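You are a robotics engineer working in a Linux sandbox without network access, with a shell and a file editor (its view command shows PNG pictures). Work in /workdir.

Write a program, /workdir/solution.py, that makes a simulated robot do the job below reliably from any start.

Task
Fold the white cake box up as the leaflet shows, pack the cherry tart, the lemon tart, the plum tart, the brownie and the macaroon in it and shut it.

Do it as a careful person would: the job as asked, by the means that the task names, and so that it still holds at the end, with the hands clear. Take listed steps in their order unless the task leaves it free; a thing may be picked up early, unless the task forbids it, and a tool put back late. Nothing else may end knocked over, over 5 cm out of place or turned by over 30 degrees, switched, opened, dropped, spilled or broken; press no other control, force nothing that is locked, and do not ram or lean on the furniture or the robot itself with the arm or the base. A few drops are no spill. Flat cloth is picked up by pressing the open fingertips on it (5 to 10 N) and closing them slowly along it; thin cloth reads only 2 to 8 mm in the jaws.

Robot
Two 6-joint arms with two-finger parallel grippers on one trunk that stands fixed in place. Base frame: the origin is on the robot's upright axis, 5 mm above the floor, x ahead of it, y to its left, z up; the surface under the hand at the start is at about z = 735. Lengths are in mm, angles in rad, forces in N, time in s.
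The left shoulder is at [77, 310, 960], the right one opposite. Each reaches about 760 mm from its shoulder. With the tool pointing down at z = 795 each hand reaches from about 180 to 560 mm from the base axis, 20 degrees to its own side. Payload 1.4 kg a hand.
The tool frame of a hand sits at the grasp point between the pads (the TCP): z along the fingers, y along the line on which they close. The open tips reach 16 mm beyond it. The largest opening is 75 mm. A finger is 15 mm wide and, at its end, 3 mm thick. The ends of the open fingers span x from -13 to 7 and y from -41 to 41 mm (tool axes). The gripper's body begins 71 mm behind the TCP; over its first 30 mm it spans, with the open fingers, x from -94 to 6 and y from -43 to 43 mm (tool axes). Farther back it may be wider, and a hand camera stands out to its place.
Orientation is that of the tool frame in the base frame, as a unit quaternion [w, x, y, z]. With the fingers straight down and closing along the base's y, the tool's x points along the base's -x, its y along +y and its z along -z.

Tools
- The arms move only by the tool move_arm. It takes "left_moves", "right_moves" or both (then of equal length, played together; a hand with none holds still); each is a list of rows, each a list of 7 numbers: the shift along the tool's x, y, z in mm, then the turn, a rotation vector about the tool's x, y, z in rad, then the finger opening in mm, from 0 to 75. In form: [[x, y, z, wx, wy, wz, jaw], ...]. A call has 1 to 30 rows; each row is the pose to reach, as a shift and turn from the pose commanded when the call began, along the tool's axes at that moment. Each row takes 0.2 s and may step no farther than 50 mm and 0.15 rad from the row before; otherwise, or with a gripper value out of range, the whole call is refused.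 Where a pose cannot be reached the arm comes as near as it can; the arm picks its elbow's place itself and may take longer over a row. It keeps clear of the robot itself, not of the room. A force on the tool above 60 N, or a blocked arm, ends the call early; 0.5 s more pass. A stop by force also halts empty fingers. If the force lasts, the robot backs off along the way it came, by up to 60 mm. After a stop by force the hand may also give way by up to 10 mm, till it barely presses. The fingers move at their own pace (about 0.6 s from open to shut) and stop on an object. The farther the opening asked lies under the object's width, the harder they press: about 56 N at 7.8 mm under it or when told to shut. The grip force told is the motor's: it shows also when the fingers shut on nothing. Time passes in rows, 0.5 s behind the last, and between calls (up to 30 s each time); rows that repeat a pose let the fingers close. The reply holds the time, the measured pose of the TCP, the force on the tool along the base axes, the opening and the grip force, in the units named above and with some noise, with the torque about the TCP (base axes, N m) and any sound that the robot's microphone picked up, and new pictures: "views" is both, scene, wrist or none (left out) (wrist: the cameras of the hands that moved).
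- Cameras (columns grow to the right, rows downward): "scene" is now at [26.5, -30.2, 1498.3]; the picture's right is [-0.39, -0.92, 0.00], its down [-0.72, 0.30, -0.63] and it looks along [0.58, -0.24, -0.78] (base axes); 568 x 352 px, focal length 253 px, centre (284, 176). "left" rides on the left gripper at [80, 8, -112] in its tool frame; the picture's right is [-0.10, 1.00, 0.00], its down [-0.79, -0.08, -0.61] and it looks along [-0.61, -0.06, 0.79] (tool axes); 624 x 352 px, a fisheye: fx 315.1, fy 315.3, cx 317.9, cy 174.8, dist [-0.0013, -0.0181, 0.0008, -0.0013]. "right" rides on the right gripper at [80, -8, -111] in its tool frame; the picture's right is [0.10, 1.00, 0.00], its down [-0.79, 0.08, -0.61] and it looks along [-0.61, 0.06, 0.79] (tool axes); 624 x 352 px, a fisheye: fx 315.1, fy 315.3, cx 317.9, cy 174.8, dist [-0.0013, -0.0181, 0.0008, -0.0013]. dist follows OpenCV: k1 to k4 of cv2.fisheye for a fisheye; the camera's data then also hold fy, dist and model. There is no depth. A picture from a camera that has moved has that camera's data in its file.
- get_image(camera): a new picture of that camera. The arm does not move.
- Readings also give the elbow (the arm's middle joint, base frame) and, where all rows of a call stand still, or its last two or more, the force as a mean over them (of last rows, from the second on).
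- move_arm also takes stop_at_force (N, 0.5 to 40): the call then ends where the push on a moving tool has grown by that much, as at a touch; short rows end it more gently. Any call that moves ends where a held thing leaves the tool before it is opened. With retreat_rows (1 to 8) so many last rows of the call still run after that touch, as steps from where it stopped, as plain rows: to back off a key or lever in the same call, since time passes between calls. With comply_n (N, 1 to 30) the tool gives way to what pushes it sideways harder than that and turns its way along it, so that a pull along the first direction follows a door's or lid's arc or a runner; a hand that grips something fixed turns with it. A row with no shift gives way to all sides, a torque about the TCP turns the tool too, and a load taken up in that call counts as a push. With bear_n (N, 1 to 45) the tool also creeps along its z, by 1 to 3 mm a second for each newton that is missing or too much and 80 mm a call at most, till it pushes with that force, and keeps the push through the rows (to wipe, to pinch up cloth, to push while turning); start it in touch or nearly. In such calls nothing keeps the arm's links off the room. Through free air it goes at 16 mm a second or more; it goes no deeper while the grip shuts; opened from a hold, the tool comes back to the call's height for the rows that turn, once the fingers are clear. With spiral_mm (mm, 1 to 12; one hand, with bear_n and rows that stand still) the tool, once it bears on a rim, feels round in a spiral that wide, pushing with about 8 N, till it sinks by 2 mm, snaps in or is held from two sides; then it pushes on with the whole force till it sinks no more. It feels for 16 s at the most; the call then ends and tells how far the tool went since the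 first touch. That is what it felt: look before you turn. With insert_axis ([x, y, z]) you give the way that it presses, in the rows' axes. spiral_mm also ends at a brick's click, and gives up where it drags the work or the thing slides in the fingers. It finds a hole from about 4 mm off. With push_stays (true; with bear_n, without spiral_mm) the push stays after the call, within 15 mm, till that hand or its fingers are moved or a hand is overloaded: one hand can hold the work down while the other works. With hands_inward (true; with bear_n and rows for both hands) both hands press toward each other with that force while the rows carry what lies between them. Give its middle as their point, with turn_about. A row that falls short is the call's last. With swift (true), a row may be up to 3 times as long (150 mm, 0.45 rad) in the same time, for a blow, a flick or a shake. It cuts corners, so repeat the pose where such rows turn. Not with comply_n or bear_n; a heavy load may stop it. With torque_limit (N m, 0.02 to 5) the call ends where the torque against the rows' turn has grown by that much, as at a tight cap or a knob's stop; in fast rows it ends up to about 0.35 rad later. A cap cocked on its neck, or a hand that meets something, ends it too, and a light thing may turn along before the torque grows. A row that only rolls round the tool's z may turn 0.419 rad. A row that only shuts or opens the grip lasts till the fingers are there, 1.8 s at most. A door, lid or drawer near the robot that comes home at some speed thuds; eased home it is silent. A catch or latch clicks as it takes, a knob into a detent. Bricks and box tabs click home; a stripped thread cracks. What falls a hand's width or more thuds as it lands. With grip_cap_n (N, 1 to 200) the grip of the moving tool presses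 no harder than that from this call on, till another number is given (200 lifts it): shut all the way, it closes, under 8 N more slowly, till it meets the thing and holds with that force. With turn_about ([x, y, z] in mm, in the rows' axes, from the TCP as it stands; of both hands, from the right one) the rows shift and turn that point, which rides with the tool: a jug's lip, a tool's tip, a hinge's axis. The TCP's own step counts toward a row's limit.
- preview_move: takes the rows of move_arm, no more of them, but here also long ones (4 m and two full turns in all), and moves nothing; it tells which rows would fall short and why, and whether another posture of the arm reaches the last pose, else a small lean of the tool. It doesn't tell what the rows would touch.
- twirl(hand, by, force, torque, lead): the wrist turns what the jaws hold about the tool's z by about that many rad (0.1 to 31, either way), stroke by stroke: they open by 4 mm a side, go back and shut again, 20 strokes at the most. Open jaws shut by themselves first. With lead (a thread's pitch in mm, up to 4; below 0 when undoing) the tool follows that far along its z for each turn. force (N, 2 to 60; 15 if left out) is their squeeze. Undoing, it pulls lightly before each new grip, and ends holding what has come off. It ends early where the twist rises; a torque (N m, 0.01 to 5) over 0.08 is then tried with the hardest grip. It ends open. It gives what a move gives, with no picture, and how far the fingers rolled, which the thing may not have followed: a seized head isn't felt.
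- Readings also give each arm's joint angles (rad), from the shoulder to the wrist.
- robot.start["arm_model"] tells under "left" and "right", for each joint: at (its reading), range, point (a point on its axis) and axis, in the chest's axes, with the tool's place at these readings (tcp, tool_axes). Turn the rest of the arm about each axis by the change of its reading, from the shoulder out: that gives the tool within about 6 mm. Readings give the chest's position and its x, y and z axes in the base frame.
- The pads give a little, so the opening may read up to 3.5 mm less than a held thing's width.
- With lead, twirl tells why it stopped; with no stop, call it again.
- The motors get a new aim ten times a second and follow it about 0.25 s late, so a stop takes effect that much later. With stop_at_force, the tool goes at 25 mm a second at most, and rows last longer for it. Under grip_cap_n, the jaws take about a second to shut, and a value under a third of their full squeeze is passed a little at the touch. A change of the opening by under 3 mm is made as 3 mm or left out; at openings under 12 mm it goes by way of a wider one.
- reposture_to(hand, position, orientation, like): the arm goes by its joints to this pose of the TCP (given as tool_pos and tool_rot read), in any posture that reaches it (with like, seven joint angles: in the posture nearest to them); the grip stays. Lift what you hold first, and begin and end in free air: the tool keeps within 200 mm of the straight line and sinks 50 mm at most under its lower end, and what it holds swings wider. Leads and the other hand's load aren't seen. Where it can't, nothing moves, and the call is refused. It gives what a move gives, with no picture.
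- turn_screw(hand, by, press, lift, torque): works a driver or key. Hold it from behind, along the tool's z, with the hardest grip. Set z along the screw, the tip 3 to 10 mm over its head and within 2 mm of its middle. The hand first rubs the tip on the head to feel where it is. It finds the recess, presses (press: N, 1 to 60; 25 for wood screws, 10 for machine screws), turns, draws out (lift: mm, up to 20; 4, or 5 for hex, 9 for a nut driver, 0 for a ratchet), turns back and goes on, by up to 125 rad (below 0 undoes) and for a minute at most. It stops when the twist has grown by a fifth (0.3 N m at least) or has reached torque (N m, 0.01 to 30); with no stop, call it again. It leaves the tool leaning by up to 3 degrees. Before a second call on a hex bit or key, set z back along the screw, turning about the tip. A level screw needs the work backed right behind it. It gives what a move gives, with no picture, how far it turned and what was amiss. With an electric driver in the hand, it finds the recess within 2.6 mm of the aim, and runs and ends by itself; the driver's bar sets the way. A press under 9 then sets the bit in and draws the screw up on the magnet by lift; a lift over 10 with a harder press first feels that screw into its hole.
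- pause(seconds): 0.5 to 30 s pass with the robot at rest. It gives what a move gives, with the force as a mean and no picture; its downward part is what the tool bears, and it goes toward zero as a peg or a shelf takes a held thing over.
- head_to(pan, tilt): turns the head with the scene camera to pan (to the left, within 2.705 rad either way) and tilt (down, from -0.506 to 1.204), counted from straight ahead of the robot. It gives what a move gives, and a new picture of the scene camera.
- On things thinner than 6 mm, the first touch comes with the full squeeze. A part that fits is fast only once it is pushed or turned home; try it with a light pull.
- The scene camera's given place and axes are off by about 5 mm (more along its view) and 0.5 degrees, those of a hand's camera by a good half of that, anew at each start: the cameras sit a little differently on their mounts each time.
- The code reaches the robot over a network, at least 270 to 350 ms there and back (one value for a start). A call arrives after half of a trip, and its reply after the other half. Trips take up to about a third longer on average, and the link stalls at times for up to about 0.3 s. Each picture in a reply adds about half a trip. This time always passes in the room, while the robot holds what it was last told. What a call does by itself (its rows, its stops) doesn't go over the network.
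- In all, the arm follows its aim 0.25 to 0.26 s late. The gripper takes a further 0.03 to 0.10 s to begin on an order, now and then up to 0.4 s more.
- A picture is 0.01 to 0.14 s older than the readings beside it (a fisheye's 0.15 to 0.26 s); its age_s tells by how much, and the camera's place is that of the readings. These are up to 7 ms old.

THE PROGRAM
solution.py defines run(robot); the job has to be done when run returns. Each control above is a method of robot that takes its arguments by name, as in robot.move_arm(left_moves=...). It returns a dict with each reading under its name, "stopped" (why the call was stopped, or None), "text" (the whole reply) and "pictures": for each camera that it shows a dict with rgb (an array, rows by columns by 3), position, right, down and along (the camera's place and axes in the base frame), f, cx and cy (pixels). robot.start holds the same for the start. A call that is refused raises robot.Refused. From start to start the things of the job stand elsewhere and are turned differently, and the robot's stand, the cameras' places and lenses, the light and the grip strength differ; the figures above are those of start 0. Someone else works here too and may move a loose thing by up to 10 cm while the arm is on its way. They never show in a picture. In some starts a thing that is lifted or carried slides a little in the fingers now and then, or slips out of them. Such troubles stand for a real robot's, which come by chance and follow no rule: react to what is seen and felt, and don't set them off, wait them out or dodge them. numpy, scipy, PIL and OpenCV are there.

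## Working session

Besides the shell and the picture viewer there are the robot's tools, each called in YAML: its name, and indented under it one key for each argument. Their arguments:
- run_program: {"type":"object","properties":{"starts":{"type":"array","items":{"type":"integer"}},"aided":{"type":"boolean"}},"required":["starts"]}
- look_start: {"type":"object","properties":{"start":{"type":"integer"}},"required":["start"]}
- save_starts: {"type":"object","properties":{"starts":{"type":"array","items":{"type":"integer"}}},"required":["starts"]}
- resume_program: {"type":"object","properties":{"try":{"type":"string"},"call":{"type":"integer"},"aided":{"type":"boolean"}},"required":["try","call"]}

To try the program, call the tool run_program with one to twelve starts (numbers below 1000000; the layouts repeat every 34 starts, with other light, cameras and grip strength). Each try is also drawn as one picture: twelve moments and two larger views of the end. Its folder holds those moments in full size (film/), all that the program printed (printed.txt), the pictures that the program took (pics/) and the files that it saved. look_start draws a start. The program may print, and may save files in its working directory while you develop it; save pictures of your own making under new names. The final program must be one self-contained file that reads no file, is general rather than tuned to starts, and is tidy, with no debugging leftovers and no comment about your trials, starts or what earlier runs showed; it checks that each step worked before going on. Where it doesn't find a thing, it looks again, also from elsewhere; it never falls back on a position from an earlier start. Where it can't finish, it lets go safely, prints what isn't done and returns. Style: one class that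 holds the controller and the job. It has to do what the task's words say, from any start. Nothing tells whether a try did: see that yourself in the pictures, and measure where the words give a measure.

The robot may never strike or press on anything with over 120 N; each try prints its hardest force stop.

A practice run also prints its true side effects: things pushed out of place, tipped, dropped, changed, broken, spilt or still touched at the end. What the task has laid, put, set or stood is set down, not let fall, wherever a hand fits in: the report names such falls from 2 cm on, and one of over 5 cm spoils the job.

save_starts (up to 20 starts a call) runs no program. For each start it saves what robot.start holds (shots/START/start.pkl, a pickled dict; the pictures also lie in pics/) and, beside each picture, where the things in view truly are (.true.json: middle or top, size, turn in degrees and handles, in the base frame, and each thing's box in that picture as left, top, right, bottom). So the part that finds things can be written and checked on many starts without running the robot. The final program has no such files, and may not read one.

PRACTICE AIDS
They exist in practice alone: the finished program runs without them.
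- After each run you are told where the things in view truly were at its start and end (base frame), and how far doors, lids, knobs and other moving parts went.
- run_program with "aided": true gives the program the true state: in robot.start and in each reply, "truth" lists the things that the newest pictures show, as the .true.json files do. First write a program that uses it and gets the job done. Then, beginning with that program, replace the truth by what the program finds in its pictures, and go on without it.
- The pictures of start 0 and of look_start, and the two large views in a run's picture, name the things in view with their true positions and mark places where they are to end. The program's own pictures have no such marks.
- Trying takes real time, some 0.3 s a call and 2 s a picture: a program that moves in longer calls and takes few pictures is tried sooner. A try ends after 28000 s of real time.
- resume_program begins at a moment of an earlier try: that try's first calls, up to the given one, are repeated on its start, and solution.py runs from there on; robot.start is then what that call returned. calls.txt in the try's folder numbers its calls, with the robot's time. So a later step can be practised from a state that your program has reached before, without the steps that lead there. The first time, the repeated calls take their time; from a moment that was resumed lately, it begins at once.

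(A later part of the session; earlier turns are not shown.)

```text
truly, at the end (base frame, mm): white cake box middle [407.0, -81.0, 743.0], turned -177.0 degrees; white cake box inside top [407.0, -83.0, 745.0], turned -177.0 degrees; white cake box right back ear middle [338.0, -169.0, 764.0], turned to 89.3 degrees (shut 90.0, open 0.0); white cake box back wall middle [412.0, -169.0, 764.0], turned to 87.1 degrees (shut 90.0, open 0.0)
truly, parts that move: white cake box front wall turns from 90 (shut) to 0 (open) degrees: -0 at the start, -0.1 to 90.8 on the way, 89.3 at the end; white cake box wall top turns from 90 (shut) to 0 (open) degrees: -0 at the start, -0 to 121.4 on the way, 91 at the end; white cake box right side turns from 90 (shut) to 0 (open) degrees: 0 at the start, 0 to 147.2 on the way, 89.8 at the end; white cake box inner wall turns from 90 (shut) to 0 (open) degrees: 0 at the start, -1 to 109.6 on the way, 88.1 at the end; white cake box right front ear turns from 90 (shut) to 0 (open) degrees: -0 at the start, -26 to 145.2 on the way, 89.5 at the end; white cake box left side turns from 90 (shut) to 0 (open) degrees: 0 at the start, 0 to 143.3 on the way, 89.5 at the end; white cake box back wall turns from 90 (shut) to 0 (open) degrees: -0 at the start, -6.1 to 90.8 on the way, 87.1 at the end; white cake box left front ear turns from 90 (shut) to 0 (open) degrees: 0 at the start, -15 to 148.9 on the way, 89.5 at the end
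A try to fold the right back ear in failed: the box does not look as it should.
The box is folded, packed and shut.

start 223: the program ran to its end; ended at 1696 s after 419 calls; force stops 2, the hardest at 62 N; side effects: none; picture: runs/195_start223/film.png
truly, at the start (base frame, mm): white cake box middle [480.0, -255.0, 745.0], turned 159.0 degrees; cherry tart middle [415.0, 105.0, 767.0], turned -130.0 degrees; white cake box inside top [479.0, -257.0, 747.0], turned 159.0 degrees; lemon tart middle [467.0, 166.0, 767.0], turned -93.0 degrees; plum tart middle [520.0, 226.0, 767.0], turned -56.0 degrees; brownie middle [495.0, 84.0, 768.0], turned -122.0 degrees; macaroon middle [554.0, 152.0, 768.0], turned -130.0 degrees; white cake box right front ear middle [410.0, -111.0, 745.0], turned to 0.0 degrees (shut 90.0, open 0.0); white cake box right side middle [371.0, -213.0, 745.0], turned to 0.0 degrees (shut 90.0, open 0.0); white cake box front wall middle [519.0, -155.0, 745.0], turned to -0.0 degrees (shut 90.0, open 0.0); white cake box wall top middle [528.0, -133.0, 745.0], turned to -0.0 degrees (shut 90.0, open 0.0); white cake box inner wall middle [536.0, -111.0, 745.0], turned to 0.0 degrees (shut 90.0, open 0.0); white cake box right back ear middle [332.0, -312.0, 745.0], turned to 0.0 degrees (shut 90.0, open 0.0); white cake box back wall middle [441.0, -355.0, 745.0], turned to -0.0 degrees (shut 90.0, open 0.0); cooling board middle [496.0, 142.0, 750.0], turned -40.0 degrees; white cake box right lid wing middle [303.0, -414.0, 745.0], turned to 0.0 degrees (shut 90.0, open 0.0)
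truly, at the end (base frame, mm): white cake box middle [432.0, -88.0, 745.0], turned -174.0 degrees; white cake box inside top [432.0, -89.0, 747.0], turned -174.0 degrees; white cake box back wall middle [442.0, -175.0, 766.0], turned to 87.1 degrees (shut 90.0, open 0.0); white cake box right lid wing middle [341.0, -103.0, 767.0], turned to 89.3 degrees (shut 90.0, open 0.0); white cake box right side middle [336.0, -98.0, 766.0], turned to 89.7 degrees (shut 90.0, open 0.0)
truly, parts that move: white cake box right front ear turns from 90 (shut) to 0 (open) degrees: 0 at the start, -21 to 146.7 on the way, 89.5 at the end; white cake box right side turns from 90 (shut) to 0 (open) degrees: 0 at the start, 0 to 144.5 on the way, 89.7 at the end; white cake box front wall turns from 90 (shut) to 0 (open) degrees: -0 at the start, -0.1 to 97.4 on the way, 89.3 at the end; white cake box wall top turns from 90 (shut) to 0 (open) degrees: -0 at the start, -0.1 to 122.7 on the way, 91.5 at the end; white cake box inner wall turns from 90 (shut) to 0 (open) degrees: 0 at the start, -1.2 to 109.4 on the way, 87.6 at the end; white cake box right back ear turns from 90 (shut) to 0 (open) degrees: 0 at the start, -21 to 171.6 on the way, 89.3 at the end; white cake box back wall turns from 90 (shut) to 0 (open) degrees: -0 at the start, -0.1 to 90.8 on the way, 87.1 at the end; white cake box right lid wing turns from 90 (shut) to 0 (open) degrees: 0 at the start, 0 to 163.3 on the way, 89.3 at the end
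A try to roll the inner wall over and lock its tabs failed: a move ended early (stopped in row 11 (left hand): the arm was blocked (hand on something outside); the commanded pose is now the measured one).
A try to roll the inner wall over and lock its tabs failed: a move ended early (stopped in row 11 (left hand): the arm was blocked (hand on something outside); the commanded pose is now the measured one).
A try to roll the inner wall over and lock its tabs failed: the left arm cannot reach a pose.
A try to fold the back wall up failed: the back wall did not come up.
A try to fold the back wall up failed: the back wall did not come up.
A try to fold the back wall up failed: the back wall did not come up.
The box is folded, packed and shut.

start 224: the program ran to its end; ended at 1417 s after 356 calls; force stops 2, the hardest at 60 N; side effects: none; picture: runs/195_start224/film.png
truly, at the start (base frame, mm): white cake box middle [417.0, -49.0, 747.0], turned -174.0 degrees; cherry tart middle [408.0, 350.0, 768.0], turned 107.0 degrees; white cake box inside top [418.0, -50.0, 749.0], turned -174.0 degrees; lemon tart middle [430.0, 273.0, 768.0], turned 144.0 degrees; plum tart middle [453.0, 196.0, 768.0], turned -179.0 degrees; brownie middle [346.0, 294.0, 770.0], turned 115.0 degrees; macaroon middle [372.0, 208.0, 770.0], turned 107.0 degrees; white cake box right side middle [301.0, -61.0, 747.0], turned to 0.0 degrees (shut 90.0, open 0.0); white cake box right front ear middle [290.0, 47.0, 747.0], turned to 0.0 degrees (shut 90.0, open 0.0); cooling board middle [395.0, 262.0, 752.0], turned -163.0 degrees; white cake box front wall middle [406.0, 58.0, 747.0], turned to -0.0 degrees (shut 90.0, open 0.0); white cake box wall top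 middle [404.0, 82.0, 747.0], turned to -0.0 degrees (shut 90.0, open 0.0); white cake box right back ear middle [312.0, -167.0, 747.0], turned to 0.0 degrees (shut 90.0, open 0.0); white cake box inner wall middle [401.0, 105.0, 747.0], turned to 0.0 degrees (shut 90.0, open 0.0); white cake box back wall middle [429.0, -155.0, 747.0], turned to -0.0 degrees (shut 90.0, open 0.0); white cake box left side middle [534.0, -36.0, 747.0], turned to 0.0 degrees (shut 90.0, open 0.0)
truly, at the end (base frame, mm): white cake box middle [419.0, -71.0, 747.0], turned -176.0 degrees; white cake box inside top [419.0, -73.0, 749.0], turned -176.0 degrees; cooling board middle [395.0, 262.0, 752.0], turned -163.0 degrees; white cake box right back ear middle [352.0, -160.0, 768.0], turned to 89.3 degrees (shut 90.0, open 0.0); white cake box back wall middle [426.0, -159.0, 768.0], turned to 87.1 degrees (shut 90.0, open 0.0)
truly, parts that move: white cake box right side turns from 90 (shut) to 0 (open) degrees: 0 at the start, 0 to 148.6 on the way, 89.8 at the end; white cake box right front ear turns from 90 (shut) to 0 (open) degrees: 0 at the start, -28.7 to 148.6 on the way, 89.5 at the end; white cake box front wall turns from 90 (shut) to 0 (open) degrees: -0 at the start, -0.1 to 90.8 on the way, 89.3 at the end; white cake box wall top turns from 90 (shut) to 0 (open) degrees: -0 at the start, -0 to 125.3 on the way, 94.9 at the end; white cake box right back ear turns from 90 (shut) to 0 (open) degrees: 0 at the start, -28.7 to 172 on the way, 89.3 at the end; white cake box inner wall turns from 90 (shut) to 0 (open) degrees: 0 at the start, -0.8 to 108 on the way, 84.1 at the end; white cake box back wall turns from 90 (shut) to 0 (open) degrees: -0 at the start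, -0.1 to 90.8 on the way, 87.1 at the end; white cake box left side turns from 90 (shut) to 0 (open) degrees: 0 at the start, 0 to 146.2 on the way, 89.7 at the end
A try to roll the inner wall over and lock its tabs failed: a move ended early (stopped in row 14 (left hand): the force on the tool passed its limit at 60 N (the readings are from after the stop); the commanded pose is now the measured one).
A try to fold the back wall up failed: the back wall did not come up.
The box is folded, packed and shut.

start 225: the program ran to its end; ended at 1277 s after 336 calls; force stops 0; side effects: none; picture: runs/195_start225/film.png
truly, at the start (base frame, mm): white cake box middle [526.0, -194.0, 732.0], turned 161.0 degrees; cherry tart middle [592.0, 184.0, 754.0], turned 26.0 degrees; white cake box inside top [525.0, -195.0, 734.0], turned 161.0 degrees; lemon tart middle [519.0, 151.0, 754.0], turned 63.0 degrees; plum tart middle [447.0, 117.0, 754.0], turned 100.0 degrees; brownie middle [528.0, 237.0, 755.0], turned 34.0 degrees; macaroon middle [446.0, 199.0, 755.0], turned 26.0 degrees; cooling board middle [503.0, 184.0, 737.0], turned 116.0 degrees; white cake box right side middle [415.0, -155.0, 732.0], turned to 0.0 degrees (shut 90.0, open 0.0); white cake box right back ear middle [380.0, -256.0, 732.0], turned to 0.0 degrees (shut 90.0, open 0.0); white cake box right front ear middle [451.0, -52.0, 732.0], turned to 0.0 degrees (shut 90.0, open 0.0); white cake box right lid wing middle [354.0, -358.0, 732.0], turned to 0.0 degrees (shut 90.0, open 0.0); white cake box back wall middle [490.0, -295.0, 732.0], turned to -0.0 degrees (shut 90.0, open 0.0); white cake box front wall middle [561.0, -92.0, 732.0], turned to -0.0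 degrees (shut 90.0, open 0.0); white cake box inner wall middle [576.0, -48.0, 732.0], turned to 0.0 degrees (shut 90.0, open 0.0); white cake box wall top middle [569.0, -70.0, 732.0], turned to -0.0 degrees (shut 90.0, open 0.0)
truly, at the end (base frame, mm): white cake box middle [423.0, -103.0, 732.0], turned -176.0 degrees; white cake box inside top [424.0, -104.0, 734.0], turned -176.0 degrees; white cake box right back ear middle [356.0, -191.0, 753.0], turned to 89.3 degrees (shut 90.0, open 0.0); white cake box back wall middle [430.0, -190.0, 753.0], turned to 87.1 degrees (shut 90.0, open 0.0)
truly, parts that move: white cake box right side turns from 90 (shut) to 0 (open) degrees: 0 at the start, 0 to 143.6 on the way, 89.6 at the end; white cake box right back ear turns from 90 (shut) to 0 (open) degrees: 0 at the start, -21 to 172 on the way, 89.3 at the end; white cake box right front ear turns from 90 (shut) to 0 (open) degrees: 0 at the start, -21 to 146.4 on the way, 89.5 at the end; white cake box right lid wing turns from 90 (shut) to 0 (open) degrees: 0 at the start, 0 to 165.5 on the way, 90.2 at the end; white cake box back wall turns from 90 (shut) to 0 (open) degrees: -0 at the start, -0.2 to 90.8 on the way, 87.1 at the end; white cake box front wall turns from 90 (shut) to 0 (open) degrees: -0 at the start, -1.3 to 90.6 on the way, 89.3 at the end; white cake box inner wall turns from 90 (shut) to 0 (open) degrees: 0 at the start, -1.1 to 110.9 on the way, 87.7 at the end; white cake box wall top turns from 90 (shut) to 0 (open) degrees: -0 at the start, -0.1 to 121.4 on the way, 91.5 at the end
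A try to fold the back wall up failed: the back wall did not come up.
The box is folded, packed and shut.

start 226: the program ran to its end; ended at 1188 s after 295 calls; force stops 0; side effects: none; picture: runs/195_start226/film.png
truly, at the start (base frame, mm): white cake box middle [452.0, 43.0, 740.0], turned 165.0 degrees; cherry tart middle [435.0, 278.0, 761.0], turned -17.0 degrees; white cake box inside top [452.0, 42.0, 741.0], turned 165.0 degrees; lemon tart middle [358.0, 302.0, 761.0], turned 20.0 degrees; plum tart middle [282.0, 326.0, 761.0], turned 57.0 degrees; brownie middle [423.0, 360.0, 762.0], turned -9.0 degrees; macaroon middle [337.0, 387.0, 763.0], turned -17.0 degrees; white cake box right side middle [339.0, 73.0, 740.0], turned to 0.0 degrees (shut 90.0, open 0.0); white cake box right back ear middle [312.0, -30.0, 740.0], turned to 0.0 degrees (shut 90.0, open 0.0); white cake box right front ear middle [367.0, 178.0, 740.0], turned to 0.0 degrees (shut 90.0, open 0.0); cooling board middle [369.0, 338.0, 744.0], turned 73.0 degrees; white cake box right lid wing middle [294.0, -135.0, 740.0], turned to 0.0 degrees (shut 90.0, open 0.0); white cake box back wall middle [425.0, -61.0, 740.0], turned to -0.0 degrees (shut 90.0, open 0.0); white cake box front wall middle [479.0, 147.0, 740.0], turned to -0.0 degrees (shut 90.0, open 0.0); white cake box lid middle [399.0, -159.0, 740.0], turned to 0.0 degrees (shut 90.0, open 0.0); white cake box wall top middle [485.0, 170.0, 740.0], turned to -0.0 degrees (shut 90.0, open 0.0)
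truly, at the end (base frame, mm): white cake box middle [423.0, -86.0, 740.0], turned -176.0 degrees; white cake box inside top [423.0, -87.0, 741.0], turned -176.0 degrees; cooling board middle [369.0, 338.0, 744.0], turned 73.0 degrees; white cake box right back ear middle [356.0, -174.0, 760.0], turned to 89.5 degrees (shut 90.0, open 0.0); white cake box back wall middle [430.0, -172.0, 760.0], turned to 89.4 degrees (shut 90.0, open 0.0)
truly, parts that move: white cake box right side turns from 90 (shut) to 0 (open) degrees: 0 at the start, 0 to 142.7 on the way, 89.3 at the end; white cake box right back ear turns from 90 (shut) to 0 (open) degrees: 0 at the start, -18.4 to 172 on the way, 89.5 at the end; white cake box right front ear turns from 90 (shut) to 0 (open) degrees: 0 at the start, -18.4 to 146.1 on the way, 89.5 at the end; white cake box right lid wing turns from 90 (shut) to 0 (open) degrees: 0 at the start, 0 to 164.8 on the way, 89.1 at the end; white cake box back wall turns from 90 (shut) to 0 (open) degrees: -0 at the start, -0.1 to 90.7 on the way, 89.4 at the end; white cake box front wall turns from 90 (shut) to 0 (open) degrees: -0 at the start, -0.1 to 91.6 on the way, 89.3 at the end; white cake box lid turns from 90 (shut) to 0 (open) degrees: 0 at the start, 0 to 92.8 on the way, 92.8 at the end; white cake box wall top turns from 90 (shut) to 0 (open) degrees: -0 at the start, -0 to 121.3 on the way, 90.1 at the end
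The box is folded, packed and shut.

start 227: the program ran to its end; ended at 1265 s after 322 calls; force stops 0; side effects: none; picture: runs/195_start227/film.png
truly, at the start (base frame, mm): white cake box middle [480.0, -284.0, 743.0], turned 166.0 degrees; cherry tart middle [494.0, 191.0, 764.0], turned 84.0 degrees; white cake box inside top [480.0, -285.0, 744.0], turned 166.0 degrees; lemon tart middle [485.0, 112.0, 764.0], turned 121.0 degrees; plum tart middle [476.0, 32.0, 764.0], turned 158.0 degrees; brownie middle [416.0, 164.0, 765.0], turned 92.0 degrees; macaroon middle [406.0, 74.0, 766.0], turned 84.0 degrees; white cake box right front ear middle [394.0, -149.0, 743.0], turned to 0.0 degrees (shut 90.0, open 0.0); white cake box right side middle [367.0, -255.0, 743.0], turned to 0.0 degrees (shut 90.0, open 0.0); white cake box front wall middle [507.0, -180.0, 743.0], turned to -0.0 degrees (shut 90.0, open 0.0); white cake box wall top middle [513.0, -157.0, 743.0], turned to -0.0 degrees (shut 90.0, open 0.0); white cake box right back ear middle [341.0, -358.0, 743.0], turned to 0.0 degrees (shut 90.0, open 0.0); white cake box inner wall middle [519.0, -134.0, 743.0], turned to 0.0 degrees (shut 90.0, open 0.0); white cake box back wall middle [454.0, -388.0, 743.0], turned to -0.0 degrees (shut 90.0, open 0.0); cooling board middle [448.0, 115.0, 747.0], turned 174.0 degrees; white cake box right lid wing middle [323.0, -462.0, 743.0], turned to 0.0 degrees (shut 90.0, open 0.0)
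truly, at the end (base frame, mm): white cake box middle [424.0, -137.0, 743.0], turned 174.0 degrees; white cake box inside top [424.0, -139.0, 744.0], turned 174.0 degrees; white cake box right back ear middle [343.0, -213.0, 763.0], turned to 89.3 degrees (shut 90.0, open 0.0); white cake box back wall middle [415.0, -225.0, 763.0], turned to 87.1 degrees (shut 90.0, open 0.0); white cake box right lid wing middle [332.0, -133.0, 765.0], turned to 89.6 degrees (shut 90.0, open 0.0); white cake box right side middle [328.0, -128.0, 763.0], turned to 89.9 degrees (shut 90.0, open 0.0); white cake box lid middle [423.0, -144.0, 780.0], turned to 95.2 degrees (shut 90.0, open 0.0)
truly, parts that move: white cake box right front ear turns from 90 (shut) to 0 (open) degrees: 0 at the start, -18.9 to 147.6 on the way, 89.5 at the end; white cake box right side turns from 90 (shut) to 0 (open) degrees: 0 at the start, 0 to 143.5 on the way, 89.9 at the end; white cake box front wall turns from 90 (shut) to 0 (open) degrees: -0 at the start, -0.1 to 89.9 on the way, 89.3 at the end; white cake box wall top turns from 90 (shut) to 0 (open) degrees: -0 at the start, -0 to 126.1 on the way, 91.5 at the end; white cake box right back ear turns from 90 (shut) to 0 (open) degrees: 0 at the start, -18.8 to 172 on the way, 89.3 at the end; white cake box inner wall turns from 90 (shut) to 0 (open) degrees: 0 at the start, -1.2 to 108.6 on the way, 87.7 at the end; white cake box back wall turns from 90 (shut) to 0 (open) degrees: -0 at the start, -0.1 to 90.8 on the way, 87.1 at the end; white cake box right lid wing turns from 90 (shut) to 0 (open) degrees: 0 at the start, 0 to 166.6 on the way, 89.6 at the end
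The box is folded, packed and shut.

start 228: the program ran to its end; ended at 1307 s after 347 calls; force stops 1, the hardest at 78 N; side effects: none; picture: runs/195_start228/film.png
truly, at the start (base frame, mm): white cake box middle [458.0, -118.0, 751.0], turned 168.0 degrees; cherry tart middle [326.0, 176.0, 773.0], turned -88.0 degrees; white cake box inside top [458.0, -120.0, 753.0], turned 168.0 degrees; lemon tart middle [324.0, 256.0, 773.0], turned -51.0 degrees; plum tart middle [322.0, 336.0, 773.0], turned -14.0 degrees; brownie middle [400.0, 214.0, 774.0], turned -80.0 degrees; macaroon middle [398.0, 304.0, 774.0], turned -88.0 degrees; cooling board middle [361.0, 257.0, 756.0], turned 2.0 degrees; white cake box right front ear middle [367.0, 12.0, 751.0], turned to 0.0 degrees (shut 90.0, open 0.0); white cake box right side middle [344.0, -94.0, 751.0], turned to 0.0 degrees (shut 90.0, open 0.0); white cake box right back ear middle [322.0, -198.0, 751.0], turned to 0.0 degrees (shut 90.0, open 0.0); white cake box front wall middle [481.0, -14.0, 751.0], turned to -0.0 degrees (shut 90.0, open 0.0); white cake box wall top middle [486.0, 10.0, 751.0], turned to -0.0 degrees (shut 90.0, open 0.0); white cake box inner wall middle [490.0, 33.0, 751.0], turned to 0.0 degrees (shut 90.0, open 0.0); white cake box back wall middle [436.0, -223.0, 751.0], turned to -0.0 degrees (shut 90.0, open 0.0); white cake box right lid wing middle [309.0, -303.0, 751.0], turned to 0.0 degrees (shut 90.0, open 0.0)
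truly, at the end (base frame, mm): white cake box middle [410.0, -78.0, 751.0], turned -177.0 degrees; white cake box inside top [410.0, -80.0, 753.0], turned -177.0 degrees; cooling board middle [361.0, 257.0, 756.0], turned 2.0 degrees; white cake box right back ear middle [342.0, -166.0, 772.0], turned to 89.3 degrees (shut 90.0, open 0.0); white cake box back wall middle [415.0, -166.0, 772.0], turned to 87.7 degrees (shut 90.0, open 0.0)
truly, parts that move: white cake box right front ear turns from 90 (shut) to 0 (open) degrees: 0 at the start, -17.3 to 139.9 on the way, 89.5 at the end; white cake box right side turns from 90 (shut) to 0 (open) degrees: 0 at the start, 0 to 142.1 on the way, 89.5 at the end; white cake box right back ear turns from 90 (shut) to 0 (open) degrees: 0 at the start, -17.2 to 171.5 on the way, 89.3 at the end; white cake box front wall turns from 90 (shut) to 0 (open) degrees: -0 at the start, -0.1 to 91.5 on the way, 89.3 at the end; white cake box wall top turns from 90 (shut) to 0 (open) degrees: -0 at the start, -0 to 127 on the way, 91.2 at the end; white cake box inner wall turns from 90 (shut) to 0 (open) degrees: 0 at the start, -1.2 to 107.6 on the way, 88 at the end; white cake box back wall turns from 90 (shut) to 0 (open) degrees: -0 at the start, -0.2 to 90.8 on the way, 87.7 at the end; white cake box right lid wing turns from 90 (shut) to 0 (open) degrees: 0 at the start, 0 to 163.4 on the way, 89.5 at the end
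A try to fold the back wall up failed: the back wall did not come up.
The box is folded, packed and shut.

start 229: the program ran to its end; ended at 947 s after 241 calls; force stops 0; side effects: none; picture: runs/195_start229/film.png
truly, at the start (base frame, mm): white cake box middle [487.0, -136.0, 745.0], turned 157.0 degrees; cherry tart middle [609.0, 199.0, 767.0], turned 9.0 degrees; white cake box inside top [486.0, -137.0, 747.0], turned 157.0 degrees; lemon tart middle [530.0, 187.0, 767.0], turned 46.0 degrees; plum tart middle [451.0, 175.0, 767.0], turned 83.0 degrees; brownie middle [563.0, 267.0, 768.0], turned 17.0 degrees; macaroon middle [474.0, 254.0, 768.0], turned 9.0 degrees; white cake box right side middle [379.0, -91.0, 745.0], turned to 0.0 degrees (shut 90.0, open 0.0); white cake box right back ear middle [338.0, -189.0, 745.0], turned to 0.0 degrees (shut 90.0, open 0.0); white cake box right front ear middle [421.0, 10.0, 745.0], turned to 0.0 degrees (shut 90.0, open 0.0); white cake box right lid wing middle [306.0, -290.0, 745.0], turned to 0.0 degrees (shut 90.0, open 0.0); white cake box back wall middle [446.0, -235.0, 745.0], turned to -0.0 degrees (shut 90.0, open 0.0); white cake box front wall middle [528.0, -37.0, 745.0], turned to -0.0 degrees (shut 90.0, open 0.0); white cake box wall top middle [538.0, -15.0, 745.0], turned to -0.0 degrees (shut 90.0, open 0.0); white cake box lid middle [406.0, -329.0, 745.0], turned to 0.0 degrees (shut 90.0, open 0.0); white cake box inner wall middle [547.0, 7.0, 745.0], turned to 0.0 degrees (shut 90.0, open 0.0)
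truly, at the end (base frame, mm): white cake box middle [438.0, -123.0, 745.0], turned -165.0 degrees; cherry tart middle [609.0, 199.0, 767.0], turned 9.0 degrees; white cake box inside top [439.0, -124.0, 747.0], turned -165.0 degrees; lemon tart middle [530.0, 187.0, 767.0], turned 46.0 degrees; plum tart middle [451.0, 175.0, 767.0], turned 83.0 degrees; brownie middle [563.0, 267.0, 768.0], turned 17.0 degrees; macaroon middle [474.0, 254.0, 768.0], turned 9.0 degrees; white cake box right lid wing middle [389.0, -355.0, 746.0], turned to 0.8 degrees (shut 90.0, open 0.0); white cake box lid flap middle [518.0, -419.0, 745.0], turned to 0.0 degrees (shut 90.0, open 0.0); white cake box right back ear middle [388.0, -222.0, 767.0], turned to 91.5 degrees (shut 90.0, open 0.0); white cake box lid middle [492.0, -325.0, 745.0], turned to -0.1 degrees (shut 90.0, open 0.0); white cake box right side middle [344.0, -148.0, 766.0], turned to 86.8 degrees (shut 90.0, open 0.0); white cake box back wall middle [466.0, -226.0, 745.0], turned to 0.1 degrees (shut 90.0, open 0.0); cooling board middle [524.0, 224.0, 750.0], turned 99.0 degrees
truly, parts that move: white cake box right side turns from 90 (shut) to 0 (open) degrees: 0 at the start, 0 to 147.8 on the way, 86.8 at the end; white cake box right back ear turns from 90 (shut) to 0 (open) degrees: 0 at the start, -27.4 to 169.6 on the way, 91.5 at the end; white cake box right front ear turns from 90 (shut) to 0 (open) degrees: 0 at the start, -27 to 147.4 on the way, 84.7 at the end; white cake box right lid wing turns from 90 (shut) to 0 (open) degrees: 0 at the start, 0 to 0.8 on the way, 0.8 at the end; white cake box back wall turns from 90 (shut) to 0 (open) degrees: -0 at the start, -0.5 to 0.7 on the way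, 0.1 at the end; white cake box front wall turns from 90 (shut) to 0 (open) degrees: -0 at the start, -0.1 to 92.5 on the way, 53.2 at the end; white cake box wall top turns from 90 (shut) to 0 (open) degrees: -0 at the start, -0.1 to 58.9 on the way, 32.3 at the end; white cake box lid turns from 90 (shut) to 0 (open) degrees: 0 at the start, -0.2 to 0.2 on the way, -0.1 at the end
A try to fold the left front ear in failed: the arms do not reach.
A try to fold the left front ear in failed: the arms do not reach.
A try to fold the left front ear in failed: the arms do not reach.
A try to roll the inner wall over and lock its tabs failed: the tabs did not click home.
A try to roll the inner wall over and lock its tabs failed: the inner wall does not roll over.
A try to roll the inner wall over and lock its tabs failed: the inner wall does not roll over.
A try to roll the inner wall over and lock its tabs failed: the tabs did not click home.
Not done: roll the inner wall over and lock its tabs, fold the right wing in, fold the left wing in, fold the flap in, fold the back wall up, bring the box to where it can be shut, pack the cherry tart, pack the lemon tart, pack the plum tart, pack the brownie, pack the macaroon, shut the lid.

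start 230: the program ran to its end; ended at 1293 s after 332 calls; force stops 0; side effects: none; picture: runs/195_start230/film.png
truly, at the start (base frame, mm): white cake box middle [478.0, -202.0, 739.0], turned -165.0 degrees; cherry tart middle [501.0, 255.0, 760.0], turned 151.0 degrees; white cake box inside top [478.0, -203.0, 740.0], turned -165.0 degrees; lemon tart middle [570.0, 216.0, 760.0], turned -172.0 degrees; plum tart middle [640.0, 176.0, 760.0], turned -135.0 degrees; brownie middle [495.0, 173.0, 761.0], turned 159.0 degrees; macaroon middle [573.0, 128.0, 762.0], turned 151.0 degrees; white cake box right front ear middle [337.0, -125.0, 739.0], turned to 0.0 degrees (shut 90.0, open 0.0); white cake box right side middle [365.0, -231.0, 739.0], turned to 0.0 degrees (shut 90.0, open 0.0); cooling board middle [552.0, 183.0, 743.0], turned -119.0 degrees; white cake box inner wall middle [439.0, -52.0, 739.0], turned to 0.0 degrees (shut 90.0, open 0.0); white cake box wall top middle [445.0, -75.0, 739.0], turned to -0.0 degrees (shut 90.0, open 0.0); white cake box front wall middle [451.0, -98.0, 739.0], turned to -0.0 degrees (shut 90.0, open 0.0); white cake box right back ear middle [392.0, -334.0, 739.0], turned to 0.0 degrees (shut 90.0, open 0.0); white cake box left front ear middle [564.0, -67.0, 739.0], turned to 0.0 degrees (shut 90.0, open 0.0); white cake box back wall middle [505.0, -305.0, 739.0], turned to -0.0 degrees (shut 90.0, open 0.0)
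truly, at the end (base frame, mm): white cake box middle [445.0, -74.0, 739.0], turned 178.0 degrees; white cake box inside top [445.0, -76.0, 740.0], turned 178.0 degrees; white cake box right back ear middle [369.0, -155.0, 759.0], turned to 89.4 degrees (shut 90.0, open 0.0); white cake box back wall middle [442.0, -161.0, 759.0], turned to 88.2 degrees (shut 90.0, open 0.0)
truly, parts that move: white cake box right front ear turns from 90 (shut) to 0 (open) degrees: 0 at the start, -26 to 146.7 on the way, 89.5 at the end; white cake box right side turns from 90 (shut) to 0 (open) degrees: 0 at the start, 0 to 147.3 on the way, 90 at the end; white cake box inner wall turns from 90 (shut) to 0 (open) degrees: 0 at the start, -1.2 to 110.1 on the way, 88.6 at the end; white cake box wall top turns from 90 (shut) to 0 (open) degrees: -0 at the start, -0.1 to 116.7 on the way, 90.5 at the end; white cake box front wall turns from 90 (shut) to 0 (open) degrees: -0 at the start, -0.1 to 91.6 on the way, 89.3 at the end; white cake box right back ear turns from 90 (shut) to 0 (open) degrees: 0 at the start, -26.3 to 172 on the way, 89.4 at the end; white cake box left front ear turns from 90 (shut) to 0 (open) degrees: 0 at the start, -21.2 to 151.1 on the way, 89.5 at the end; white cake box back wall turns from 90 (shut) to 0 (open) degrees: -0 at the start, -0.3 to 90.7 on the way, 88.2 at the end
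A try to pack the brownie failed: the brownie is not where it was.
The box is folded, packed and shut.
```

```bash
cd /workdir; md5sum solution.py dev/final_4.py; python3 dev/ends.py 195; cp /tmp/a.png /tmp/ends195.png; ls
```

```text
5c4265afc40bfda3800e6cbe9c377704  solution.py
5c4265afc40bfda3800e6cbe9c377704  dev/final_4.py
400 640
dev
pics
runs
shots
solution.py
start0
```

View /tmp/ends195.png

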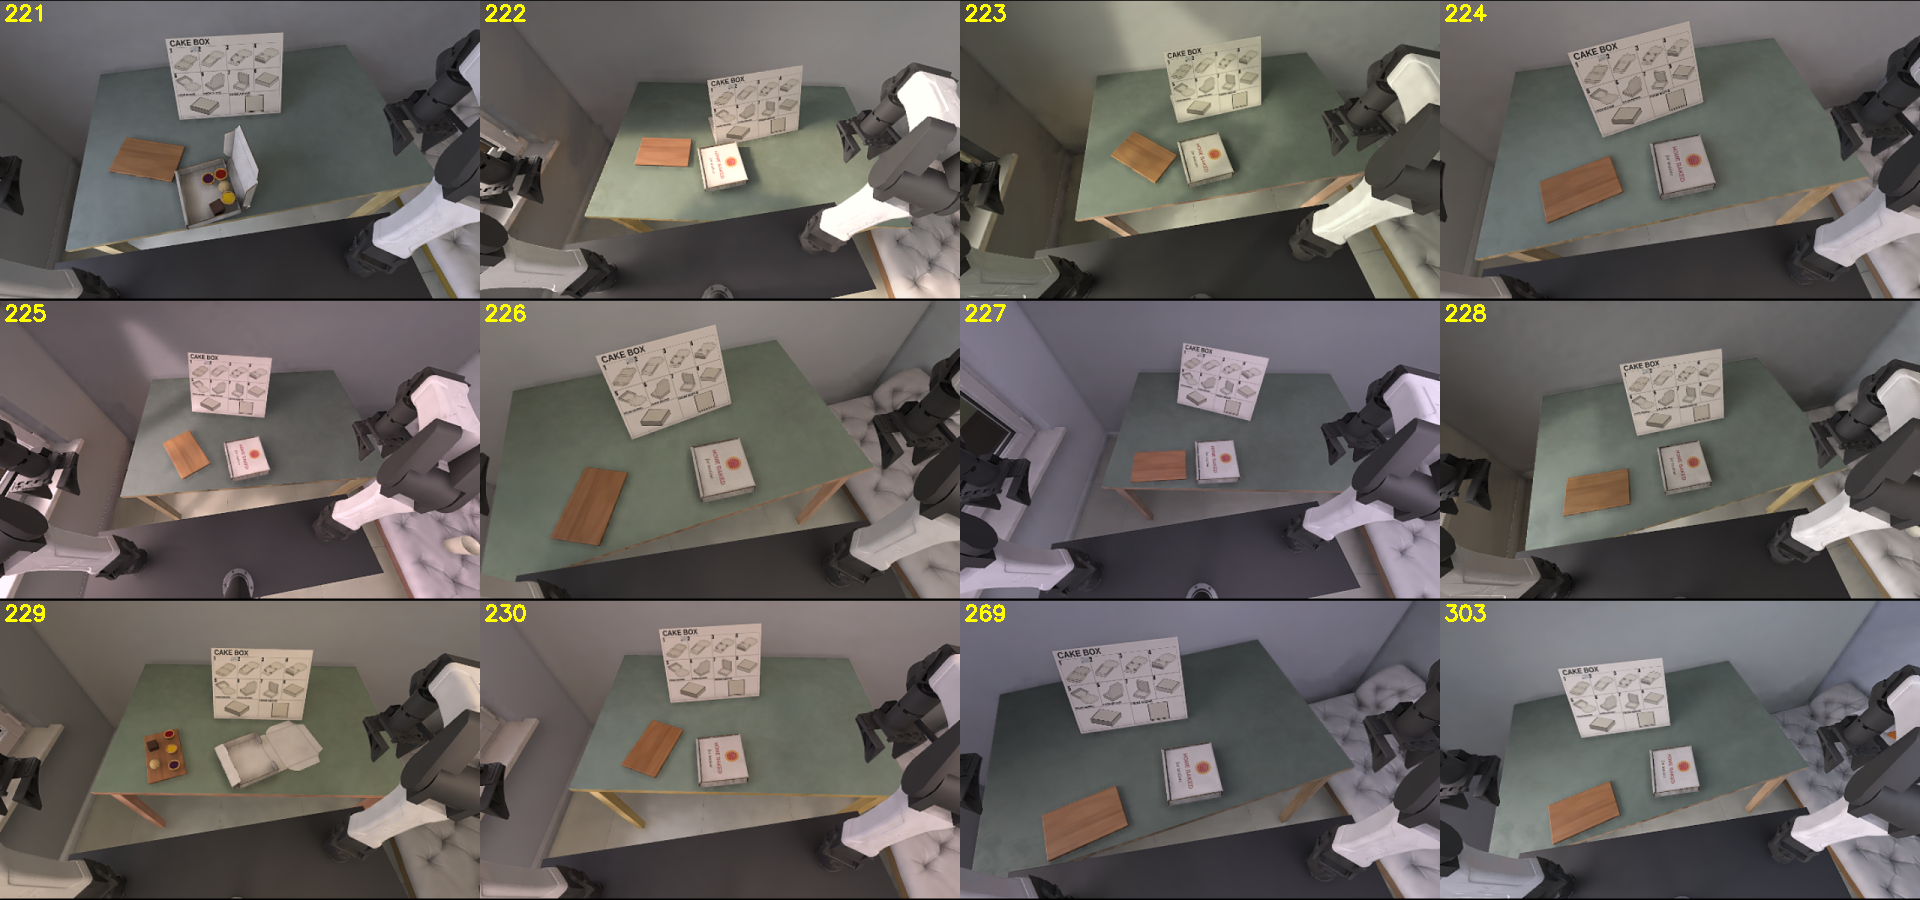

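```bash
cd /workdir; python3 dev/inside.py 195; cp /tmp/a.png /tmp/inside195.png; ls -d runs/195*; ls runs/195_221 runs/195_221/film 2>/dev/null | head -40; cat dev/pv.py
```

```text
runs/195_start221
runs/195_start222
runs/195_start223
runs/195_start224
runs/195_start225
runs/195_start226
runs/195_start227
runs/195_start228
runs/195_start229
runs/195_start230
runs/195_start269
runs/195_start303
"""pv.py cols scale run_start:168s:170l ... : saved pictures of a try"""
import sys,cv2,numpy as np
ims=[];k=float(sys.argv[2]);c=int(sys.argv[1])
for a in sys.argv[3:]:
    run,*ps=a.split(':')
    for p in ps:
        im=cv2.imread(f"/workdir/runs/{run.replace('_','_start')}/pics/{int(p[:-1]):03d}_{dict(s='scene',l='left',r='right')[p[-1]]}.png")
        im=cv2.resize(im,(int(624*k),int(352*k)),interpolation=cv2.INTER_CUBIC); cv2.putText(im,run[-3:]+' '+p,(4,16),0,.5,(0,255,255),1); ims.append(im)
while len(ims)%c: ims.append(0*ims[0])
cv2.imwrite('/tmp/a.png',np.vstack([np.hstack(ims[i:i+c]) for i in range(0,len(ims),c)]))Traceback (most recent call last):
  File "/workdir/dev/inside.py", line 8, in <module>
    last=max(n for n in P if 'scene' not in P[n]); n=min([n for n in P if n>last] or [last]); f=P[n].get('scene') or list(P[n].values())[0]; a=cv2.imread(f)
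ValueError: max() iterable argument is empty
```

```bash
cd /workdir; cat dev/inside.py; cat dev/ends.py; ls runs/195_start222 runs/195_start222/film; for s in 221 229; do echo == $s; tail -n 15 runs/195_start$s/printed.txt; done
```

```text
"""inside.py run: the head's view of the box when the shutting begins"""
import sys,glob,cv2,numpy as np,re,json
ims=[]
for d in sorted(glob.glob(f'/workdir/runs/{sys.argv[1]}_start*')):
    P={}
    for f in glob.glob(d+'/pics/*.png'):
        n,c=re.search(r'(\d+)_(\w+)\.png',f).groups(); P.setdefault(int(n),{})[c]=f
    last=max(n for n in P if 'scene' not in P[n]); n=min([n for n in P if n>last] or [last]); f=P[n].get('scene') or list(P[n].values())[0]; a=cv2.imread(f)
    b=a.astype(int); y=cv2.blur(((b[...,2]-b[...,0]>50)&(b[...,1]>1.9*b[...,0])&(b[...,1]>.72*b[...,2])).astype(np.float32),(7,7)); y[:,:120]=0; y[260:]=0; y[:,400:]=0
    v,u=np.unravel_index(y.argmax(),y.shape); a=cv2.getRectSubPix(a,(120,120),(float(u),float(v+15)))
    a=cv2.resize(a,(300,300),interpolation=cv2.INTER_CUBIC); cv2.putText(a,d[-3:],(4,20),0,.7,(0,255,255),2); ims.append(a)
while len(ims)%6: ims.append(0*ims[0])
cv2.imwrite('/tmp/a.png',np.vstack([np.hstack(ims[i:i+6]) for i in range(0,len(ims),6)]))
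"""ends.py run: the last pictures that each try took of the box"""
import sys,glob,cv2,numpy as np
ims=[]
for d in sorted(glob.glob(f'/workdir/runs/{sys.argv[1]}_start*')):
    f=sorted(glob.glob(d+'/film/*.png'))[-1]; a=cv2.imread(f); h,w=a.shape[:2]
    a=cv2.resize(a,(480,int(480*h/w)),interpolation=cv2.INTER_AREA); cv2.putText(a,d[-3:],(4,20),0,.7,(0,255,255),2); ims.append(a)
while len(ims)%4: ims.append(0*ims[0])
cv2.imwrite('/tmp/a.png',np.vstack([np.hstack(ims[i:i+4]) for i in range(0,len(ims),4)])); print(h,w)
runs/195_start222:
calls.txt
film
film.png
pics
printed.txt
solution.py

runs/195_start222/film:
00_0s.png
01_149s.png
02_498s.png
03_645s.png
04_838s.png
05_950s.png
06_1031s.png
07_1180s.png
08_1237s.png
09_1302s.png
10_1343s.png
11_1368s.png
== 221
A try to shut the lid failed: the lid does not stay down.
A try to shut the lid failed: a move ended early (stopped in row 4 (right hand): the force on the tool passed its limit at 62 N (the readings are from after the stop); the commanded pose is now the measured one).
A try to shut the lid failed: the lid did not go right down.
A try to shut the lid failed: the lid did not go right down.
Not done: shut the lid.
== 229
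A try to fold the left front ear in failed: the arms do not reach.
A try to fold the left front ear in failed: the arms do not reach.
A try to fold the left front ear in failed: the arms do not reach.
A try to roll the inner wall over and lock its tabs failed: the tabs did not click home.
A try to roll the inner wall over and lock its tabs failed: the inner wall does not roll over.
A try to roll the inner wall over and lock its tabs failed: the inner wall does not roll over.
A try to roll the inner wall over and lock its tabs failed: the tabs did not click home.
Not done: roll the inner wall over and lock its tabs, fold the right wing in, fold the left wing in, fold the flap in, fold the back wall up, bring the box to where it can be shut, pack the cherry tart, pack the lemon tart, pack the plum tart, pack the brownie, pack the macaroon, shut the lid.
```

```bash
cd /workdir; for d in runs/195_start*; do echo $d $(ls $d/pics | grep -c png); done
python3 - <<'E'
import glob,cv2,numpy as np
c={222:(724-480,166),223:(1206-960,160),224:(1683-1440,167),225:(247,457-300),226:(724-480,469-300),227:(1218-960,461-300),228:(1685-1440,467-300),230:(722-480,760-600),269:(1193-960,773-600),303:(1675-1440,771-600)}
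ims=[]
for s,(u,v) in c.items():
    f=sorted(glob.glob(f'runs/195_start{s}/film/*.png'))[-1]; a=cv2.imread(f)
    a=cv2.getRectSubPix(a,(110,110),(u*4/3,v*4/3)); a=cv2.resize(a,(380,380),interpolation=cv2.INTER_CUBIC); cv2.putText(a,str(s),(4,20),0,.7,(0,255,255),2); ims.append(a)
cv2.imwrite('/tmp/zoom.png',np.vstack([np.hstack(ims[:5]),np.hstack(ims[5:])]))
E
sed -i 's/    last=max(n for n in P if .scene. not in P\[n\]);/    if not any("scene" not in P[n] for n in P): continue\n    last=max(n for n in P if "scene" not in P[n]);/' dev/inside.py; python3 dev/inside.py 195 && cp /tmp/a.png /tmp/inside195.png
```

```text
runs/195_start221 210
runs/195_start222 198
runs/195_start223 249
runs/195_start224 211
runs/195_start225 192
runs/195_start226 181
runs/195_start227 183
runs/195_start228 188
runs/195_start229 128
runs/195_start230 188
runs/195_start269 192
runs/195_start303 188
```

View /tmp/zoom.png

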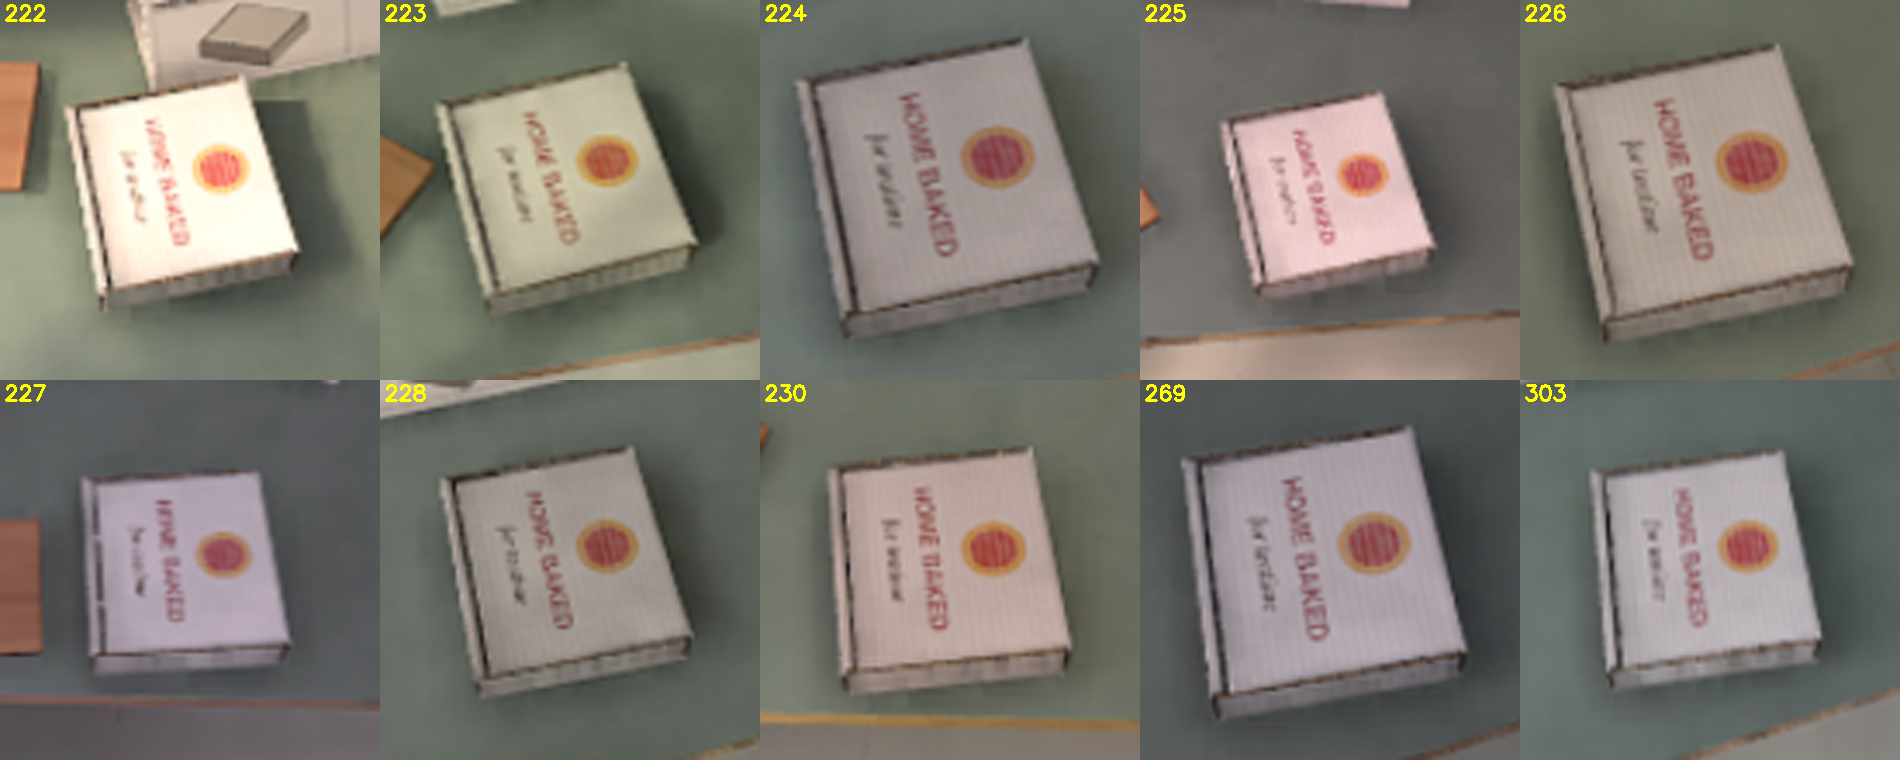

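View /tmp/inside195.png

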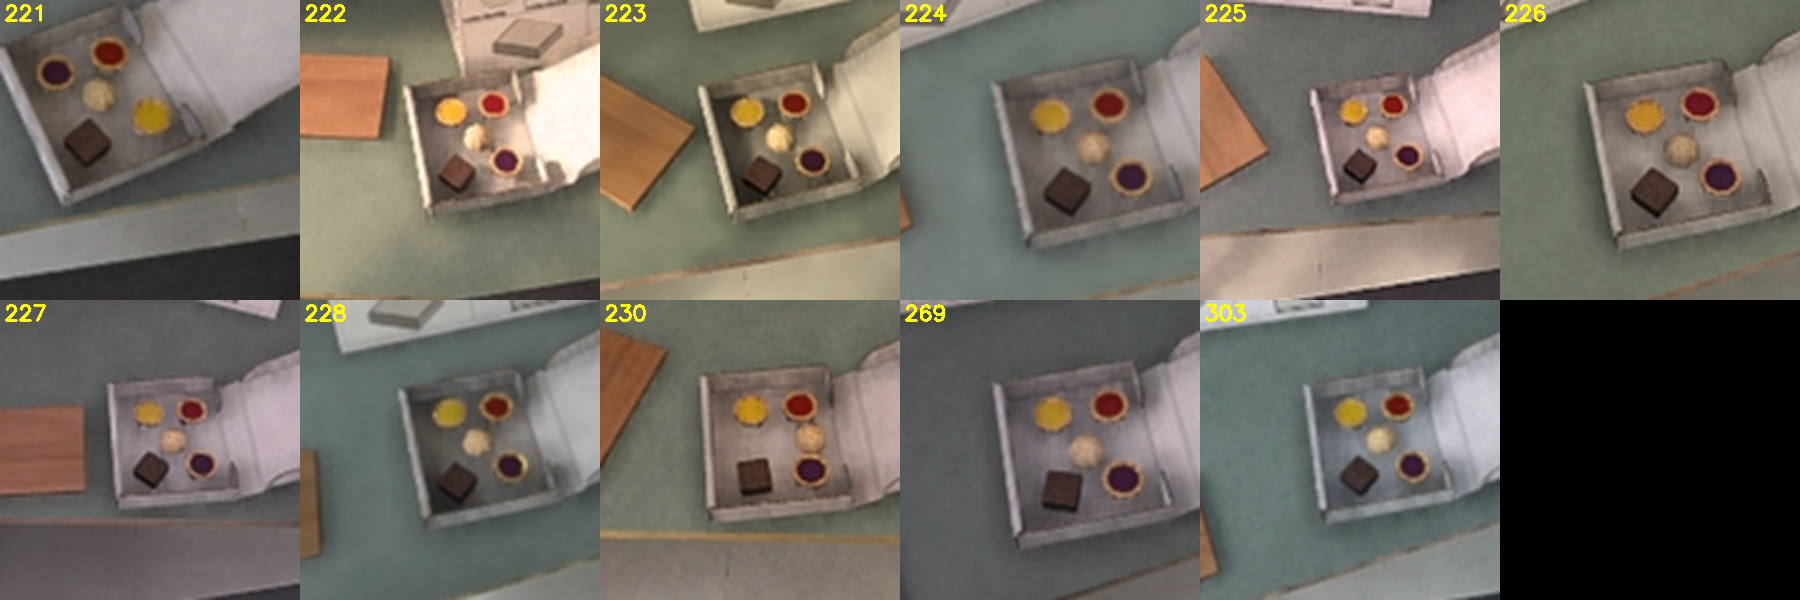

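```bash
cd /workdir; cmp solution.py runs/195_start222/solution.py && echo same as tested; python3 -m py_compile solution.py && echo compiles; grep -nE "open\(|imread|imwrite|pickle|truth|np\.load|np\.save" solution.py; grep -nE "^(class|def run|import|from)" solution.py; wc -l solution.py
```

```text
same as tested
compiles
6:import re
7:from collections import namedtuple
8:from contextlib import suppress
9:from functools import cache, partial
10:from itertools import product
12:import cv2
13:import numpy as np
14:from scipy.spatial import ConvexHull
15:from scipy.spatial.distance import cdist
16:from scipy.spatial.transform import Rotation
330:class Trouble(Exception):
334:class CakeBoxPacker:
2394:def run(robot):
2395 solution.py
```

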